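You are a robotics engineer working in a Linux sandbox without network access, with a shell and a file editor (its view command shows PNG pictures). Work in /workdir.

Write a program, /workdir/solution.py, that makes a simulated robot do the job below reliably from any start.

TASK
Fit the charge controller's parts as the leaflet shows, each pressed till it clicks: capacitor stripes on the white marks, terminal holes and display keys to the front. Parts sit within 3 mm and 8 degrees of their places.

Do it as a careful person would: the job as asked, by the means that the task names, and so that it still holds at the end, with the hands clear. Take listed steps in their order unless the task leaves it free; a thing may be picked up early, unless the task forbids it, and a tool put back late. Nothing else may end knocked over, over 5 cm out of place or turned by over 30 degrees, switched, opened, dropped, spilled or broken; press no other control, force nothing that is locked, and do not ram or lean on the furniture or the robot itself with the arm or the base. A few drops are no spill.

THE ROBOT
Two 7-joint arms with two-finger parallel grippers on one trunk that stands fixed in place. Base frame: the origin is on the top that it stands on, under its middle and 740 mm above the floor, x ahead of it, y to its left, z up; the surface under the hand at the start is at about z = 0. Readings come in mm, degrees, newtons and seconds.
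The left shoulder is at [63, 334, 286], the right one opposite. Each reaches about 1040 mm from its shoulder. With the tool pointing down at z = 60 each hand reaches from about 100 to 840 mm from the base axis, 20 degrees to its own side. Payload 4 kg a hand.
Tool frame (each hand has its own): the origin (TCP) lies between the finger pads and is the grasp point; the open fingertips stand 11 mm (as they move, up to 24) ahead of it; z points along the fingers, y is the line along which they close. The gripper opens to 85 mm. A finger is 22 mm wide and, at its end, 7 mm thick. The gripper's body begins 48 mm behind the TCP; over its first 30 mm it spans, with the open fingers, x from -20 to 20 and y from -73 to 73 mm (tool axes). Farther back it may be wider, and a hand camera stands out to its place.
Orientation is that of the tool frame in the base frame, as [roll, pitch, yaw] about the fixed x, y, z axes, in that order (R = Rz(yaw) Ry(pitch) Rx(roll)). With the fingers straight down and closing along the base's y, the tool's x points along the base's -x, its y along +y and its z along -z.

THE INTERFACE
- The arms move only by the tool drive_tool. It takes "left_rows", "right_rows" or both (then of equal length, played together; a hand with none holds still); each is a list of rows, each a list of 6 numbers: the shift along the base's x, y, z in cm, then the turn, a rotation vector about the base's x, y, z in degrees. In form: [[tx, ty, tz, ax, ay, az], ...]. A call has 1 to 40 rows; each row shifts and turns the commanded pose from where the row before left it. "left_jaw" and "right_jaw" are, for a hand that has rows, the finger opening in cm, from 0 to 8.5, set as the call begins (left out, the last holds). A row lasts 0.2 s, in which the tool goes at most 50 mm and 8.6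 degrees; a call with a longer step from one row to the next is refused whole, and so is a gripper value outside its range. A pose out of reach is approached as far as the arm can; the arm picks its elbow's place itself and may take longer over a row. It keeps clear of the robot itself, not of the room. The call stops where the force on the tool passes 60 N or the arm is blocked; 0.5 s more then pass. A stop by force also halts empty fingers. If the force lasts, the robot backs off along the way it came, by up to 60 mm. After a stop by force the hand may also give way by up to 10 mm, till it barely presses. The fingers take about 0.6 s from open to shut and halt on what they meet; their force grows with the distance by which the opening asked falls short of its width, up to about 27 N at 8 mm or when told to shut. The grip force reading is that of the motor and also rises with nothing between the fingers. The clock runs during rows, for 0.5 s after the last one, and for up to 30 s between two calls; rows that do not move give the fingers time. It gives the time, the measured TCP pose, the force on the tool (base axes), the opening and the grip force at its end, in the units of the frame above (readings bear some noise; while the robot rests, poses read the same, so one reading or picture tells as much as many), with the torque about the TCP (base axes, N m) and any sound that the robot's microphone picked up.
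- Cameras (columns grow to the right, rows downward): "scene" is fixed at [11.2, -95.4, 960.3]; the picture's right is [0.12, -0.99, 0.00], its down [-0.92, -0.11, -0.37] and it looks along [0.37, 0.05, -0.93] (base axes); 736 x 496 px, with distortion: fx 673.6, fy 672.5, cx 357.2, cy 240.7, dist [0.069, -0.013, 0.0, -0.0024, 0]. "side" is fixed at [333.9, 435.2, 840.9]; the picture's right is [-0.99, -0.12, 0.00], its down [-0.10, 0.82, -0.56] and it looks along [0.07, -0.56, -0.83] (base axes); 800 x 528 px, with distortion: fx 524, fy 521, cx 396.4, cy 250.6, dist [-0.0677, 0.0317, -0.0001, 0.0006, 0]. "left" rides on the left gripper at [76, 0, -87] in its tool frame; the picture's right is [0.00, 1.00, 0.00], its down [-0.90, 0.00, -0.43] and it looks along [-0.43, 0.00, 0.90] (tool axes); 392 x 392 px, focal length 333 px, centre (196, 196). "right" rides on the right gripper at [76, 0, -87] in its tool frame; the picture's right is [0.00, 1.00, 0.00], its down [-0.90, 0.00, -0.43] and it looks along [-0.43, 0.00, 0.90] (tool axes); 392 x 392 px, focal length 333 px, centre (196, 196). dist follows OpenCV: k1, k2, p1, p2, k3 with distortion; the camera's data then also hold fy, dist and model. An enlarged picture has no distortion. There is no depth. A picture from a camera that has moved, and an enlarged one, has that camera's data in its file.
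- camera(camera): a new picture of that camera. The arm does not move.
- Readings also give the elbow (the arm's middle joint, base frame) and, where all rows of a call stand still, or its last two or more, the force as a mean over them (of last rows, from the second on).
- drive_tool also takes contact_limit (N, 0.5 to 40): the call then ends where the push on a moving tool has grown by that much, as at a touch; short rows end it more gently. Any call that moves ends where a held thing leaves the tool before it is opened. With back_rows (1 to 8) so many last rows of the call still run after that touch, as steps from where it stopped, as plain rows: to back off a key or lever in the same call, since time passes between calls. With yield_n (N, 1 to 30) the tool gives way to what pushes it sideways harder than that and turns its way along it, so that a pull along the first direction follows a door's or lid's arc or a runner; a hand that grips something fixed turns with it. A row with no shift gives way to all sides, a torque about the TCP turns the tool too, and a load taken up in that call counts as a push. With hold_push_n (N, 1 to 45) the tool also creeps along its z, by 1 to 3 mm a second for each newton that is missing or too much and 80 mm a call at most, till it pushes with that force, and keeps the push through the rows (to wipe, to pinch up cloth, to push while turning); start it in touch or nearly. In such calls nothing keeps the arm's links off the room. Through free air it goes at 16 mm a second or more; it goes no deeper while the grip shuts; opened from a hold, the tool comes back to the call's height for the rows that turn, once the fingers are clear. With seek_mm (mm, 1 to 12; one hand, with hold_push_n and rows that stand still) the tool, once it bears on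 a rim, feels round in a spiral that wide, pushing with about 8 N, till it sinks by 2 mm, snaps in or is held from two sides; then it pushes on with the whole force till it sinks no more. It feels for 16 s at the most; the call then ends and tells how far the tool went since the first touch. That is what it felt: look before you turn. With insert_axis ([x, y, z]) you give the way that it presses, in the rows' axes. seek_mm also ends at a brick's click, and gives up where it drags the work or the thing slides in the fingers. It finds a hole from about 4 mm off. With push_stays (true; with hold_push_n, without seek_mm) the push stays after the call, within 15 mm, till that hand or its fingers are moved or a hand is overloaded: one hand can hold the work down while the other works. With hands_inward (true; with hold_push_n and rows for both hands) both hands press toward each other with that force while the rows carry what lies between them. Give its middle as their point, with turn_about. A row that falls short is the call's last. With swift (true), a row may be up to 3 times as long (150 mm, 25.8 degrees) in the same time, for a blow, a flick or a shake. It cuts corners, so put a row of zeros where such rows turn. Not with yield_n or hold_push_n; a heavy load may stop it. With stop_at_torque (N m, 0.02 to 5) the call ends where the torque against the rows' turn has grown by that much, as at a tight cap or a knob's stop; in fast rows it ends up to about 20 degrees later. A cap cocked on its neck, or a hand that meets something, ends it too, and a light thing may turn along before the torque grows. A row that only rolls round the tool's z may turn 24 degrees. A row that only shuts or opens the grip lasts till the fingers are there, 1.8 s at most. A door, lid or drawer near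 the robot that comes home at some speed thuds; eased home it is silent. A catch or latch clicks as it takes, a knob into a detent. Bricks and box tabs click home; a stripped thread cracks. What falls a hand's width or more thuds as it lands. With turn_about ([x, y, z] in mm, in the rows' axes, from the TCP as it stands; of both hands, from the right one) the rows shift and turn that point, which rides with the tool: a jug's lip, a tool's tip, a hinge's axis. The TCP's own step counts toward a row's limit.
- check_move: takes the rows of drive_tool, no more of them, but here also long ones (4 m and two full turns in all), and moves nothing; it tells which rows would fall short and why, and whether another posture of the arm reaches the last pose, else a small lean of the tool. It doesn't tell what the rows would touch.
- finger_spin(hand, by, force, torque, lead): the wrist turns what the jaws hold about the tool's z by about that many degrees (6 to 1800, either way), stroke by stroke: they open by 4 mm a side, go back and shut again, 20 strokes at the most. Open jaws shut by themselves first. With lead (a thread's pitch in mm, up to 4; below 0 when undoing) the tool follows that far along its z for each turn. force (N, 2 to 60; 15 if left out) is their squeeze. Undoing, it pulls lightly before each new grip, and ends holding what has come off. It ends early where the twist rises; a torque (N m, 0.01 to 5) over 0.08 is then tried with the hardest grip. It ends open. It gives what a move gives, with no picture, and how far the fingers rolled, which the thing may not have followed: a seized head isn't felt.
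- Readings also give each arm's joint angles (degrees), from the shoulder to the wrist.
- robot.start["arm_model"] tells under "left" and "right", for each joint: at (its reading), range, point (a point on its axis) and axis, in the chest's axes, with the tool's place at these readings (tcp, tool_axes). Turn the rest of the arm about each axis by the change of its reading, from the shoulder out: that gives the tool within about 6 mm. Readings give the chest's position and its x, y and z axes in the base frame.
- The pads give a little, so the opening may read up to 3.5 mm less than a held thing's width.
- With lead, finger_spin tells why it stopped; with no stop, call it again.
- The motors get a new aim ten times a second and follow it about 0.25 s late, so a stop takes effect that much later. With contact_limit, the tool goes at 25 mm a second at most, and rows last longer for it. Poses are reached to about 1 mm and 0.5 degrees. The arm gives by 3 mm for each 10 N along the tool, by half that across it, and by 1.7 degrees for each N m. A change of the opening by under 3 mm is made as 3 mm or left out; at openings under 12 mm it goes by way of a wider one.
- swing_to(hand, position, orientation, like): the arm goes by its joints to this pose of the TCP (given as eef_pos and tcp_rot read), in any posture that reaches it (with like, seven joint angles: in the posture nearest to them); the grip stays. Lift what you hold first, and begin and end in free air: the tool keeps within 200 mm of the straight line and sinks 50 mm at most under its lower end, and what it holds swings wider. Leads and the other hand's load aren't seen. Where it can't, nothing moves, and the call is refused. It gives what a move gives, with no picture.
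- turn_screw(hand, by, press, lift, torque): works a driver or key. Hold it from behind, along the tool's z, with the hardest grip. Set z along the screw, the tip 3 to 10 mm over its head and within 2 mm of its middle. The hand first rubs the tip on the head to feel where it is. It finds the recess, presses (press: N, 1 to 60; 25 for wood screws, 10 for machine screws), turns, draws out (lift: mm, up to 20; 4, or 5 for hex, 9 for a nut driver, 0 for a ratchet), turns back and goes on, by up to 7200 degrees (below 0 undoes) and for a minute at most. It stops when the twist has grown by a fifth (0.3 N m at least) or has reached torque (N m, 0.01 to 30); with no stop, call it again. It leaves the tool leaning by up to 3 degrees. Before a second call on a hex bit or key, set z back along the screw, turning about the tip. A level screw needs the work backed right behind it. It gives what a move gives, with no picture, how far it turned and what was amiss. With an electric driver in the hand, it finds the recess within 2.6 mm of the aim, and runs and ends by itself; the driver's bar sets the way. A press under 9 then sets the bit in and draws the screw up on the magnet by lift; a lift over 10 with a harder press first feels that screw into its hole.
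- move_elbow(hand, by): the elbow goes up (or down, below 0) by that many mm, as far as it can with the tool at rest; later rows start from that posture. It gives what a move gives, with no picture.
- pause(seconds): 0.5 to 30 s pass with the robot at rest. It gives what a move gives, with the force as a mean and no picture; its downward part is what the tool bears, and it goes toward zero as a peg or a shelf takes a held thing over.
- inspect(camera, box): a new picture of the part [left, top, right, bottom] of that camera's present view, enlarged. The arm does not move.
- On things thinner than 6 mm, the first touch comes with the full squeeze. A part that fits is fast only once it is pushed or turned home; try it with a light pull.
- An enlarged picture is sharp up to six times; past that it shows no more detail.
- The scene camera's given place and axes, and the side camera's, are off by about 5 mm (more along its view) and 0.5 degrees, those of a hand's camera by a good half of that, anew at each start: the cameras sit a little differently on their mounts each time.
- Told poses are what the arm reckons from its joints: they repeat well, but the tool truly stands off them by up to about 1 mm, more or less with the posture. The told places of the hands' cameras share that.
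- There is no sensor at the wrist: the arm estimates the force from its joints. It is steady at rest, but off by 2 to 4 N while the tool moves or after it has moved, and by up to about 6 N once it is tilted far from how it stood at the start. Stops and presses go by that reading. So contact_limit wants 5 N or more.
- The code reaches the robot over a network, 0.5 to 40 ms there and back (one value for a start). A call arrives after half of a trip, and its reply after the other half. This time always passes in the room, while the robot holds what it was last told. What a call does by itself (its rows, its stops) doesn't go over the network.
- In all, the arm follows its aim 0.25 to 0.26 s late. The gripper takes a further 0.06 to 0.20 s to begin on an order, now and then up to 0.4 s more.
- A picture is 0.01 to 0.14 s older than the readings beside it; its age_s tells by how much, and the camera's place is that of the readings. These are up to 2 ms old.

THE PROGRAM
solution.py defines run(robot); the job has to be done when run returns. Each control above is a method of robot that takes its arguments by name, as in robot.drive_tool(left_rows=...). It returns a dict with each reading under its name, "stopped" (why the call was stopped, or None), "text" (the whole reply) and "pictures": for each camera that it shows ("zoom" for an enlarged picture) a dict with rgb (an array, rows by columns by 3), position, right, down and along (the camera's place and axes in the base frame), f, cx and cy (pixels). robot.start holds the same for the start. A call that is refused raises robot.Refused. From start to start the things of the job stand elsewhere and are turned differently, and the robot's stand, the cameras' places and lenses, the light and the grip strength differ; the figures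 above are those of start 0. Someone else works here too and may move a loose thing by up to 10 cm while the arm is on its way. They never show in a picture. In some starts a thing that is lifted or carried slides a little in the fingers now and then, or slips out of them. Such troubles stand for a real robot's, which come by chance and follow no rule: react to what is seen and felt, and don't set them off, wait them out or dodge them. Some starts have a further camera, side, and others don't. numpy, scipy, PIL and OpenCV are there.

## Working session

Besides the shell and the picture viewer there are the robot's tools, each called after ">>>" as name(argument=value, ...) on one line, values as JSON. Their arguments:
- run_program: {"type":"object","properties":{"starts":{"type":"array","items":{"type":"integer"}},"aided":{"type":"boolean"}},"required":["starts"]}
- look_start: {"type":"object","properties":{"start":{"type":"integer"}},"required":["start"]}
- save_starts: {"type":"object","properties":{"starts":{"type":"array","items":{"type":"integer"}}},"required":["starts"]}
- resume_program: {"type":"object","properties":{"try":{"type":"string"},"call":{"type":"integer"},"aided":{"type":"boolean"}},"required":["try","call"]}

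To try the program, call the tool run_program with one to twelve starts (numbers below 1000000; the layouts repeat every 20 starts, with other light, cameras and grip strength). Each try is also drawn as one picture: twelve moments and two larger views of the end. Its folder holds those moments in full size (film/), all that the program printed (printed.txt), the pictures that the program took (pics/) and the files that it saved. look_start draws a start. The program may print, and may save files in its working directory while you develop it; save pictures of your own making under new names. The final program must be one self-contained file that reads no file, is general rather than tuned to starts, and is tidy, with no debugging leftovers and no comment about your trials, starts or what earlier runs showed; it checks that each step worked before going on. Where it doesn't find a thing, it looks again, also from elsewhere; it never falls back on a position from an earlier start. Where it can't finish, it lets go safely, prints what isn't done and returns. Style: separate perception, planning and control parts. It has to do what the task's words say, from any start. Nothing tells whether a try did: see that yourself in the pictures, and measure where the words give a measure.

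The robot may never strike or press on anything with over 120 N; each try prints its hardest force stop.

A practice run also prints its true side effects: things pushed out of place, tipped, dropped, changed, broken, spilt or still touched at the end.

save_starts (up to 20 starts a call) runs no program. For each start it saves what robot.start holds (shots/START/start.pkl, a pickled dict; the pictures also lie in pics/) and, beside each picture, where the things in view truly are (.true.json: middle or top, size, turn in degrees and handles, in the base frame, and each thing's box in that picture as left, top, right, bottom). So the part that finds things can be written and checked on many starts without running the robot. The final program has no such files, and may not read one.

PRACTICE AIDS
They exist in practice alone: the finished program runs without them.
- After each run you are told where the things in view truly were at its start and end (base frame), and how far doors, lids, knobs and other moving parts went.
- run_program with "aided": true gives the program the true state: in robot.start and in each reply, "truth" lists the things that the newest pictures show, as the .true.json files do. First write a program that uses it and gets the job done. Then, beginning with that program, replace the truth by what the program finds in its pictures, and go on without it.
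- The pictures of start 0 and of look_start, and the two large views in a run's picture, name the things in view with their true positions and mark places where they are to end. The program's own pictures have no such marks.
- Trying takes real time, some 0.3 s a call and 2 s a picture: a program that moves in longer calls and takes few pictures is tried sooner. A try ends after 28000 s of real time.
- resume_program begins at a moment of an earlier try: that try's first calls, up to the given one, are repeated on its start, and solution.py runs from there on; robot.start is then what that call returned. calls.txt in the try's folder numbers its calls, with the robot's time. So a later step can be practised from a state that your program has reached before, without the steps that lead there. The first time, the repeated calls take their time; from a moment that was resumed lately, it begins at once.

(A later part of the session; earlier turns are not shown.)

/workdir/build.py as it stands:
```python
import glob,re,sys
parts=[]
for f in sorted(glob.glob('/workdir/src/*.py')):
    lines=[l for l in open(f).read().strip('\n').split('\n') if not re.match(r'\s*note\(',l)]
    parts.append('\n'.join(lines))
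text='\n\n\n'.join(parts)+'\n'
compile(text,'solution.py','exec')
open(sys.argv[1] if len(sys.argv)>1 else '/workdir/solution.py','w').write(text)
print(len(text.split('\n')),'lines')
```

```bash
cd /workdir && cp keep_028.py solution.py; grep -h "TUCK" runs/035*/log.txt | cut -c1-160 | head -40; grep -c "leant\|blocked" runs/035*/log.txt; for s in 154 121 168; do echo "== $s"; grep -n "^feeler\|TROUBLE\|^plan\|^touch\|INJECT" runs/035_start$s/log.txt | awk '{printf "%s | ", substr($0,1,70)} /^[0-9]*:(touch|TROUBLE)/{print ""}' | head -75; done
```

```text
TUCK [ 272.  -395.1  643. ] [-15.7  31.9  -5.5 141.9 -47.   26.9 -15. ]
TUCKED [ 272.  -395.1  643. ] [-15.7  31.9  -5.5 141.9 -47.   26.9 -15. ] [-0.06  0.02  0.22  0.22 -0.03 -0.03]
TUCK [ 275.9 -397.1  640.8] [-15.8  32.5  -6.  141.9 -47.7  26.3 -14.4]
TUCKED [ 275.9 -397.1  640.8] [-15.8  32.6  -6.1 142.  -47.9  26.1 -14.3] [ 0.99 -0.02  2.28  0.04  0.1   0.09]
TUCK [ 301.9 -423.1  618.1] [-19.7  38.   -4.7 119.2 -36.3  29.3 -53. ]
TUCKED [ 301.1 -422.1  618. ] [-19.7  37.9  -4.6 119.2 -36.2  29.5 -53.1] [-0.12  0.16 -0.04 -0.09  0.2  -0.26]
TUCK [ 243.8 -430.3  651. ] [-26.9  30.   -5.3 140.2 -32.7  25.6 -21.8]
TUCKED [ 245.1 -430.   650.2] [-26.9  30.   -5.3 140.2 -32.7  25.5 -21.8] [ 0.29  0.47  0.71  0.23 -0.1  -0.2 ]
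runs/035_start121/log.txt:0
runs/035_start154/log.txt:0
runs/035_start165/log.txt:0
runs/035_start166/log.txt:0
runs/035_start167/log.txt:0
runs/035_start168/log.txt:0
runs/035_start169/log.txt:0
runs/035_start174/log.txt:0
== 154
37:plan board right 30.00 29.99 5.00 17.00 [295.93 -64.41  39.98] | 56:feeler 0 (0, 0) | 59:touch [-0.63  0.06  6.44  0.05 -0.06  0.03] | 
70:plan board left 0.00 0.03 5.00 17.00 [295.87 -93.    39.98] | 89:feeler 0 (0, 0) | 92:touch [ 0.55  0.2   6.25 -0.13  0.18 -0.04] | 
105:plan board right 15.00 15.00 13.97 25.88 [ 295.53 -117.26   29.79] | 118:INJECT buzzer [ 271.26 -179.41  124.96] | 122:TROUBLE it slipped out of the fingers | 
154:plan None left 0.00 8.13 13.98 16.50 [456.3  243.56   6.92] | 202:plan None left 30.00 60.00 13.97 25.76 [487.63 272.38   4.  ] | 250:plan board left 0.00 0.10 13.98 26.00 [ 295.78 -117.78   30.03] | 270:feeler 0 (0, 0) | 273:touch [ 0.06 -0.15  3.53  0.    0.01  0.03] | 
285:feeler -10 (0, 0) | 288:touch [ -0.25  -0.73   3.82   0.01   0.1  -10.14] | 
300:feeler 10 (0, 0) | 303:touch [ 0.92 -0.42  3.94 -0.09 -0.01 10.12] | 
317:feeler -20 (0, 0) | 320:touch [ -0.09   0.28   3.84   0.13   0.08 -19.99] | 
334:feeler 20 (0, 0) | 337:touch [ 0.19  0.25  3.69 -0.08 -0.02 19.71] | 
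349:feeler 0 (0, 0) | 352:touch [ 0.02 -0.11  3.82  0.02  0.4   0.31] | 
364:feeler 0 (1.1, 0) | 367:touch [-0.81 -0.1   3.36  0.02  0.3  -0.1 ] | 
379:feeler 0 (-1.1, 0) | 382:touch [ 1.66 -0.46  3.69 -0.28  0.2  -0.09] | 
394:feeler 0 (0, 0.7) | 397:touch [-0.19 -0.71  3.61  0.03  0.4   0.32] | 
409:feeler 0 (0, -0.7) | 412:touch [ 0.53  0.49  3.51 -0.27  0.4  -0.19] | 
424:feeler 0 (2.2, 0) | 427:touch [-1.89  0.01  3.65  0.13  0.2  -0.09] | 
439:feeler 0 (-2.2, 0) | 442:touch [ 2.04  0.36  3.61 -0.17 -0.1   0.34] | 
448:TROUBLE the arm finds no way there | 
486:plan right tray right 10.00 9.98 13.98 26.00 [ 243.82 -253.64   11 | 506:feeler 0 (0, 0) | 509:touch [ 0.25 -0.29  3.74  0.01  0.13  0.06] | 
521:feeler -10 (0, 0) | 524:touch [ 0.11  0.06  4.16  0.2  -0.24 -9.81] | 
536:feeler 10 (0, 0) | 539:touch [ 0.82  0.07  4.28 -0.41 -0.06  9.59] | 
553:feeler -20 (0, 0) | 556:touch [ -0.51   0.17   4.11   0.14  -0.05 -20.1 ] | 
568:feeler -30 (0, 0) | 571:touch [ -0.25   0.54   3.69   0.13  -0.06 -29.9 ] | 
583:feeler -40 (0, 0) | 586:touch [  0.51  -0.29   3.97  -0.01  -0.02 -40.21] | 
598:feeler -50 (0, 0) | 601:touch [  0.16   0.32  -0.16   0.07   0.34 -50.08] | 
606:plan board right 20.00 20.00 13.98 26.00 [ 295.65 -117.2    30.01] | 627:feeler 0 (0, 0) | 630:touch [-0.1   0.31  3.61  0.19  0.07  0.11] | 
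== 121
37:plan board right 15.00 15.03 5.00 17.00 [295.35 -66.11  40.03] | 56:feeler 0 (0, 0) | 59:touch [-0.57  0.16  5.77  0.14 -0.07 -0.1 ] | 
72:plan board left 15.00 14.95 5.00 17.00 [295.88 -94.62  39.66] | 91:feeler 0 (0, 0) | 94:touch [ 0.38 -0.05  5.98  0.03  0.08 -0.11] | 
107:plan board right 5.00 5.03 13.97 25.88 [ 295.8  -116.77   30.09] | 120:TROUBLE it slipped out of the fingers | 
146:plan None right 20.00 22.31 13.98 26.00 [ 187.03 -264.79    6.87] | 159:INJECT buzzer [ 197.99 -233.12  125.4 ] | 163:TROUBLE it slipped out of the fingers | 
190:plan None left 50.00 25.00 13.97 25.89 [457.78 206.87   9.3 ] | 246:plan None left 30.00 60.00 13.97 25.83 [487.78 273.66   4.  ] | 294:plan board left 0.00 0.01 13.98 26.00 [ 295.78 -116.28   29.99] | 314:feeler 0 (0, 0) | 317:touch [-0.27 -0.37  4.41  0.   -0.05 -0.1 ] | 
329:feeler -10 (0, 0) | 332:touch [-0.76 -0.04  4.07  0.13  0.34 -9.87] | 
344:feeler 10 (0, 0) | 347:touch [-0.21  0.33  3.85 -0.1   0.04  9.97] | 
359:feeler 0 (0, 0) | 362:touch [ 0.92  0.03  4.2  -0.3   0.34  0.31] | 
374:feeler 0 (1.1, 0) | 377:touch [-0.82  0.12  4.43 -0.    0.44 -0.18] | 
389:feeler 0 (-1.1, 0) | 392:touch [ 0.76  0.5   4.69 -0.01  0.04 -0.18] | 
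404:feeler 0 (0, 0.7) | 407:touch [-0.44 -1.37  4.43 -0.01  0.04  0.32] | 
419:feeler 0 (0, -0.7) | 422:touch [ 0.34  0.96  4.21 -0.02  0.04 -0.19] | 
434:feeler 0 (2.2, 0) | 437:touch [-1.73  0.13  4.3   0.08 -0.17 -0.19] | 
449:feeler 0 (-2.2, 0) | 452:touch [1.25 0.49 4.28 0.27 0.13 0.31] | 
458:TROUBLE the arm finds no way there | 
496:plan right tray right 5.00 5.10 13.97 25.89 [ 268.16 -250.27   12. | 516:feeler 0 (0, 0) | 519:touch [-0.18  0.22  4.95  0.1   0.02  0.28] | 
531:feeler -10 (0, 0) | 534:touch [  0.18  -0.21   5.08   0.01   0.04 -10.12] | 
546:feeler 10 (0, 0) | 549:touch [ 0.39  0.6   6.9  -0.12 -0.04  9.71] | 
563:feeler -20 (0, 0) | 566:touch [  0.37  -0.17   3.95  -0.07   0.08 -19.94] | 
578:feeler -30 (0, 0) | 581:touch [ -0.31  -0.06   4.23  -0.2    0.05 -30.2 ] | 
593:feeler -40 (0, 0) | 596:touch [  0.51   1.07   3.72   0.34  -0.06 -39.53] | 
603:plan board right 5.00 4.98 13.97 25.88 [ 295.71 -116.4    30.01] | 623:feeler 0 (0, 0) | 626:touch [-0.29  0.89  3.4  -0.    0.02 -0.15] | 
648:TROUBLE it does not stand in its seat | 
672:plan None right 15.00 8.43 14.00 18.85 [188.28 -24.98   3.84] | 717:plan None left 30.00 60.00 13.98 26.00 [388.   273.77   4.01] | 762:plan None left 5.00 3.87 14.00 25.92 [188.67 -93.52   3.85] | 806:plan right tray right 20.00 13.82 14.00 25.90 [ 269.16 -250.69   1 | 825:feeler 0 (0, 0) | 828:touch [ 0.31 -0.03  6.16  0.05 -0.13  0.31] | 
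840:feeler -10 (0, 0) | 843:touch [  0.47  -0.02   6.17  -0.18  -0.13 -10.  ] | 
855:feeler 10 (0, 0) | 858:touch [ 0.5   0.08  5.9  -0.02  0.31  9.5 ] | 
872:feeler -20 (0, 0) | 875:touch [  0.13   0.07   6.09   0.     0.17 -19.96] | 
887:feeler -30 (0, 0) | 890:touch [  0.25  -0.08   6.22  -0.    -0.15 -29.93] | 
902:feeler -40 (0, 0) | 905:touch [  0.3   -0.3    5.9   -0.23  -0.08 -40.08] | 
920:feeler 220 (0, 0) | 923:touch [   0.11   -0.06    5.6    -0.15    0.27 -140.09] | 
938:feeler -50 (0, 0) | 941:touch [  0.56  -0.18   5.83   0.15  -0.03 -50.08] | 
956:feeler 230 (0, 0) | 959:touch [  -0.53   -0.31    5.44   -0.15    0.08 -130.02] | 
974:feeler -60 (0, 0) | 977:touch [ -0.13   0.39   5.6   -0.05  -0.14 -59.74] | 
993:feeler 240 (0, 0) | 996:touch [  -0.01   -0.25    5.39   -0.32    0.02 -120.02] | 
1011:feeler -70 (0, 0) | 1014:touch [ -0.07   0.29   5.85   0.03  -0.14 -69.96] | 
1029:feeler 250 (0, 0) | 1032:touch [   0.13   -0.13    5.52   -0.06    0.   -110.06] | 
1046:feeler -80 (0, 0) | 1049:touch [ -0.01  -0.     5.83  -0.16   0.   -79.84] | 
1063:feeler 260 (0, 0) | 1066:touch [  0.23  -0.05   5.74   0.05  -0.04 -99.9 ] | 
1080:feeler -90 (0, 0) | 1083:touch [  0.39  -0.1    5.78   0.18   0.04 -90.12] | 
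1097:feeler 270 (0, 0) | 1100:touch [  0.25  -0.13   5.59   0.15  -0.06 -90.12] | 
1115:feeler 0 (0, 0) | 1118:touch [-0.17 -0.12  5.86  0.14  0.17  0.09] | 
1130:feeler 0 (1.1, 0) | 1133:touch [ 1.18  0.81  6.14 -0.22 -0.38  0.04] | 
1145:feeler 0 (-1.1, 0) | 1148:touch [-0.78 -1.24  6.15  0.09  0.26  0.01] | 
1160:feeler 0 (0, 0.7) | 1163:touch [-0.21  0.29  6.33  0.2  -0.14 -0.35] | 
1175:feeler 0 (0, -0.7) | 1178:touch [ 0.91 -1.11  6.07 -0.44  0.19  0.14] | 
1190:feeler 0 (2.2, 0) | 1193:touch [ 1.9   0.69  6.02  0.19 -0.14  0.14] | 
1205:feeler 0 (-2.2, 0) | 1208:touch [-1.17 -0.54  5.89  0.19 -0.14  0.14] | 
1213:TROUBLE it does not go in | 
1249:plan right tray right 10.00 25.68 14.00 25.87 [ 269.34 -250.59    | 1269:feeler 0 (0, 0) | 1272:touch [ 0.21 -0.37  5.52  0.02 -0.02  0.01] | 
1284:feeler -10 (0, 0) | 1287:touch [-0.   -0.59  5.92 -0.04  0.09 -9.75] | 
1299:feeler 10 (0, 0) | 1302:touch [ 0.26  0.51  5.48  0.11 -0.14  9.88] | 
1316:feeler -20 (0, 0) | 1319:touch [  0.25  -0.53   6.    -0.02  -0.12 -20.03] | 
1333:feeler 20 (0, 0) | 1336:touch [ 0.12 -0.02  5.83  0.03 -0.04 19.92] | 
1352:feeler -30 (0, 0) | 1355:touch [  0.13   0.     6.11  -0.17  -0.15 -30.07] | 
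1371:feeler 30 (0, 0) | 1374:touch [ 0.24  0.01  6.1   0.13  0.14 29.71] | 
1388:feeler 140 (0, 0) | 1391:touch [ -0.23  -0.12   5.2    0.04   0.15 139.85] | 
1405:feeler 40 (0, 0) | 1408:touch [-0.26  0.35  4.69  0.12  0.05 40.05] | 
1422:feeler 130 (0, 0) | 1425:touch [  0.44   0.07   4.45  -0.13   0.28 129.94] | 
1439:feeler 50 (0, 0) | 1442:touch [ 0.32 -0.47  4.76  0.    0.04 50.17] | 
1450:TROUBLE it slipped out of the fingers | 
== 168
36:plan board right 20.00 20.00 5.00 17.00 [294.67 -64.66  40.01] | 49:TROUBLE it slipped out of the fingers | 
672:plan board right 5.00 46.73 19.00 31.33 [294.98 -64.64  40.02] | 683:TROUBLE the fingers did not get hold of it | 
1266:plan None right 15.00 12.01 19.00 31.02 [ 453.74 -297.77    2.5 ] | 1310:plan None right 20.00 19.93 19.00 31.00 [ 185.58 -231.18    2.5 ] | 1354:plan board right 60.00 29.98 19.00 31.00 [294.92 -63.37  40.05] | 1374:feeler 0 (0, 0) | 1377:touch [ 0.25 -1.13  5.61  0.08 -0.03  0.2 ] | 
1391:feeler 0 (0, 0) | 1394:touch [ 0.43 -0.28  5.4   0.19 -0.05 -0.23] | 
1418:TROUBLE it does not stand in its seat | 
1442:plan board right 15.00 2.61 19.00 31.07 [294.92 -64.03  40.03] | 1461:feeler 0 (0, 0) | 1464:touch [-0.02  0.44  5.98 -0.02 -0.01 -0.13] | 
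1477:plan board left 0.00 0.01 5.00 17.00 [294.8  -93.51  39.88] | 1496:feeler 0 (0, 0) | 1499:touch [ 0.42  0.26  6.11  0.   -0.2  -0.12] | 
1512:plan board right 10.00 10.00 13.98 26.00 [ 295.57 -118.5    29.92 | 1525:INJECT buzzer [ 286.59 -170.18  125.04] | 1529:TROUBLE it slipped out of the fingers | 
1556:plan None right 20.00 55.00 14.00 18.86 [188.48 -90.92   4.97] | 1602:plan right tray right 0.00 36.86 14.00 25.95 [ 272.99 -262.03   1 | 1614:TROUBLE it slipped out of the fingers | 
1641:plan None left 20.00 23.98 10.00 30.01 [186.85 277.29   6.87] | 1695:plan None left 60.00 30.00 13.97 25.84 [187.56 -60.11   4.  ] | 1739:plan right tray right 5.00 7.38 14.00 26.57 [ 272.85 -262.04   12 | 1750:TROUBLE the arm finds no way there | 
1787:plan right tray right 5.00 5.08 13.97 25.89 [ 272.96 -262.24   12 | 1807:feeler 0 (0, 0) | 1810:touch [-0.14 -0.36  4.06 -0.03  0.14 -0.13] | 
1822:feeler -10 (0, 0) | 1825:touch [ 0.14  0.31  4.45 -0.17 -0.25 -9.71] | 
1837:feeler 10 (0, 0) | 1840:touch [0.05 0.52 4.08 0.05 0.08 9.79] | 
1854:feeler -20 (0, 0) | 1857:touch [  0.51   0.12   4.33   0.14   0.01 -20.11] | 
1869:feeler -30 (0, 0) | 1872:touch [  0.15  -0.27   4.29  -0.    -0.   -29.81] | 
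1884:feeler -40 (0, 0) | 1887:touch [  0.05   0.02   4.2    0.07   0.06 -40.11] | 
1899:feeler -50 (0, 0) | 1902:touch [  0.45  -0.28   4.41   0.1    0.2  -49.91] | 
1914:feeler -60 (0, 0) | 1917:touch [  0.16   0.02   4.74  -0.12   0.19 -60.32] | 
1931:feeler 0 (0, 0) | 1934:touch [ 0.21  0.58  4.44 -0.02 -0.24 -0.12] | 
1946:feeler 0 (1.1, 0) | 1949:touch [-0.14  0.67  4.74  0.14  0.24 -0.11] | 
1961:feeler 0 (-1.1, 0) | 1964:touch [ 1.66 -0.59  4.39 -0.01 -0.02  0.31] | 
1976:feeler 0 (0, 0.7) | 1979:touch [-0.83 -1.06  4.1  -0.01 -0.02 -0.19] | 
1991:feeler 0 (0, -0.7) | 1994:touch [ 0.18  0.62  4.06 -0.01 -0.03 -0.19] | 
2006:feeler 0 (2.2, 0) | 2009:touch [-1.39  0.5   4.13 -0.02 -0.03 -0.19] | 
2021:feeler 0 (-2.2, 0) | 2024:touch [ 1.66 -1.55  3.72 -0.15 -0.07 -0.28] | 
2029:TROUBLE it does not go in | 
2065:plan right tray right 5.00 5.07 13.97 25.89 [ 272.79 -262.33   12 | 2086:feeler 0 (0, 0) | 2089:touch [ 0.47  0.2  -0.41 -0.05 -0.09  0.07] | 
2094:plan board right 10.00 10.00 13.98 26.00 [ 295.95 -117.63   30.04 | 2114:feeler 0 (0, 0) | 2117:touch [-0.49  0.52  1.8   0.    0.02  0.02] | 
```

```bash
cd /workdir && python build.py && python unused.py solution.py; awk 'length>120' solution.py; grep -n "note(\|truth\|open(\|pickle" solution.py; cp solution.py keep_036.py; diff keep_028.py solution.py | head -170
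```

```text
2331 lines
1000c1000,1001
<     alike = fit.extent > 0.5 * whole and pattern > (0.15 if coloured else 0.6)
---
>     distinct = fit.support > 0.6 and colouring > usual + 0.3
>     alike = fit.extent > 0.5 * whole and (distinct or pattern > (0.15 if coloured else 0.6))
1212a1214,1216
> # How far out to its side an elbow may drift before it is raised again: at the least and at the most.
> ELBOW_ROOM = 380.0, 455.0
> 
1240c1244
<     places = sorted((np.array([x, y, 0.0]) for x in (190, 340, 500) for y in (210, -50, -310)),
---
>     places = sorted((np.array([x, y, 0.0]) for x in (190, 340, 500) for y in (370, 210, -50, -310)),
1414,1416c1418,1424
<     def rested(self, shape, pose):
<         """A fitted pose, lifted out of the surface under it if it has sunk in a little."""
<         depth = -self.clearance(carry(pose, shape.corners))
---
>     def rested(self, kind, pose):
>         """A fitted pose, laid flat on the table if it nearly is, or lifted out of what it has sunk into a little."""
>         flat = shift(*kind.middle(pose) * (1, 1, 0)) @ toppled(kind, pose)
>         change = offset(pose, flat) * (1, 1, 1, 1, 1, not kind.round)
>         if length(change[:3]) < 1.5 and length(change[3:]) < 3.5:
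>             return pose @ nudge(change)
>         depth = -self.clearance(carry(pose, kind.shape.corners))
1422a1431,1435
>     def is_roomy(self, tool):
>         """Whether the open hand touches nothing at that pose, and has room to spare for turning about there."""
>         turns = [tool_pose(tool[:3, 3] - 20 * UP, angle) for angle in range(0, 360, 45)]
>         return all(self.admits(each, 85, 85) for each in (tool, *turns))
> 
1452,1456c1465,1470
<         tool = looking_at(point, 180, angle, pitch)
<         sight = (tool @ CAMERA_MOUNT)[:3, 2]
<         tool = shift(*sight * min((TRAVEL_HEIGHT - tool[2, 3]) / sight[2], 0.0)) @ tool
<         strain, angles = arm.posture(tool)
<         if strain < 30 and relief.admits(tool, 85, 85):
---
>         near = looking_at(point, 180, angle, pitch)
>         sight = (near @ CAMERA_MOUNT)[:3, 2]
>         backs = np.minimum((TRAVEL_HEIGHT + np.array([0, 50, 100]) - near[2, 3]) / sight[2], 0.0)
>         tool = next(filter(relief.is_roomy, (shift(*sight * back) @ near for back in backs)), None)
>         strain, angles = (np.inf, None) if tool is None else arm.posture(tool)
>         if strain < 30:
1736c1750,1751
<         down elsewhere. Two easy moves are better than a hard one.
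---
>         down elsewhere; so does a loose buzzer, which hides how its pins
>         stand. Two easy moves are better than a hard one.
1742c1757,1758
<         routes = (firm, seats[:1]), (firm, seats[1:]), (true, [] if part.site else slots), (true, seats)
---
>         direct, staged = [(firm, seats[:1]), (firm, seats[1:])], [] if part.site else [(true, slots)]
>         routes = (staged + direct if self.kind is BUZZER else direct + staged) + [(true, seats)]
1753,1757c1769,1777
<     def feelers(self, site, held, width):
<         """How to try the part, held like that, at a site: turned as far as there is room, and then shifted."""
<         rolls = [roll for roll in sorted(span(self.kind.roll, 10), key=abs)
<                  if abs(roll) < 11 or self.relief.admits(site.pose @ turn(z=roll) @ inverse(held), width, width + 5)]
<         return [(roll, (0, 0)) for roll in rolls] + [(0, step) for step in FEELERS]
---
>     def feelers(self, side, site, held, width):
>         """How an arm is to try the part, held like that, at a site: turned where room and reach allow, then shifted."""
>         def serves(roll):
>             tool = site.pose @ turn(z=roll) @ inverse(held)
>             return abs(roll) < 11 or (self.relief.admits(tool, width, width + 5) and self.strain(side, tool) < np.inf)
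> 
>         rolls = [next(filter(serves, roll + np.arange(0, 360, self.kind.period)), None)
>                  for roll in sorted(span(self.kind.roll, 10), key=abs)]
>         return [(roll, (0, 0)) for roll in rolls if roll is not None] + [(0, step) for step in FEELERS]
1814a1835
>         self.elbow_room = ELBOW_ROOM[1]
1879a1901
>         self.elbow_room = np.clip(abs(self.reading("elbow")[1]) + 25, *ELBOW_ROOM)
1884a1907,1911
>     def tuck(self):
>         """Raises an elbow that has drifted out towards the bench's side in straight moves."""
>         if abs(self.reading("elbow")[1]) > self.elbow_room:
>             self.take(self.robot.move_elbow(hand=self.side, by=100))
> 
1886c1913
<         """Goes straight up. Where the robot itself is in the way, it edges outward and tries again."""
---
>         """Goes straight up, in stages. Where the robot itself is in the way, it edges outward and tries again."""
1888,1889c1915,1918
<             if self.aim[2, 3] < height - 3:
<                 self.move(raised(self.aim, height), rest=1)
---
>             for level in (*np.arange(self.aim[2, 3] + 75, height - 25, 75), height):
>                 self.tuck()
>                 if self.aim[2, 3] < level - 3:
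>                     self.move(raised(self.aim, level), rest=1)
1897a1927
>             self.tuck()
2073c2103
<                 part.settle(relief.rested(part.kind.shape, pose))
---
>                 part.settle(relief.rested(part.kind, pose))
2093,2094c2123,2125
<         for fixture in sorted((bench.board, *bench.trays), key=lambda each: each.side == side_of(part.last)):
<             self.sight(self.use(fixture.side), fixture)
---
>         for tray in sorted(bench.trays, key=lambda each: each.side == side_of(part.last)):
>             self.sight(self.use(tray.side), tray)
>         self.sight(self.use(side_of(part.last)), bench.board)
2162,2167c2193,2198
<         self.use(arm.side, site.pose[:3, 3]).travel(*[site.pose @ inverse(arm.held)] * 2)
<         arm.clicked = False
<         feelers = Planner(self.bench, arm.load, self.reach).feelers(site, arm.held, arm.width)
<         for attempt, (roll, step) in enumerate(feelers):
<             over = shift(z=arm.load.kind.lead + 10) @ site.pose @ turn(z=roll) @ inverse(arm.held)
<             if attempt:
---
>         self.use(arm.side, site.pose[:3, 3])
>         arm.clicked, previous = False, np.inf
>         for roll, step in Planner(self.bench, arm.load, self.reach).feelers(arm.side, site, arm.held, arm.width):
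>             tool = site.pose @ turn(z=roll) @ inverse(arm.held)
>             over = shift(z=arm.load.kind.lead + 10) @ tool
>             if previous < np.inf:
2168a2200,2201
>             if abs(roll - previous) > 25:
>                 arm.travel(tool, tool)
2169a2203
>             arm.tuck()
2173a2208
>                 previous = roll
2176c2211
<                 arm.travel(*[site.pose @ inverse(arm.held)] * 2)
---
>                 previous = np.inf
2213a2249,2251
>         planned = seat.pose
>         self.sight_close(arm, seat.fixture)
>         tool = seat.pose @ inverse(planned) @ tool
```

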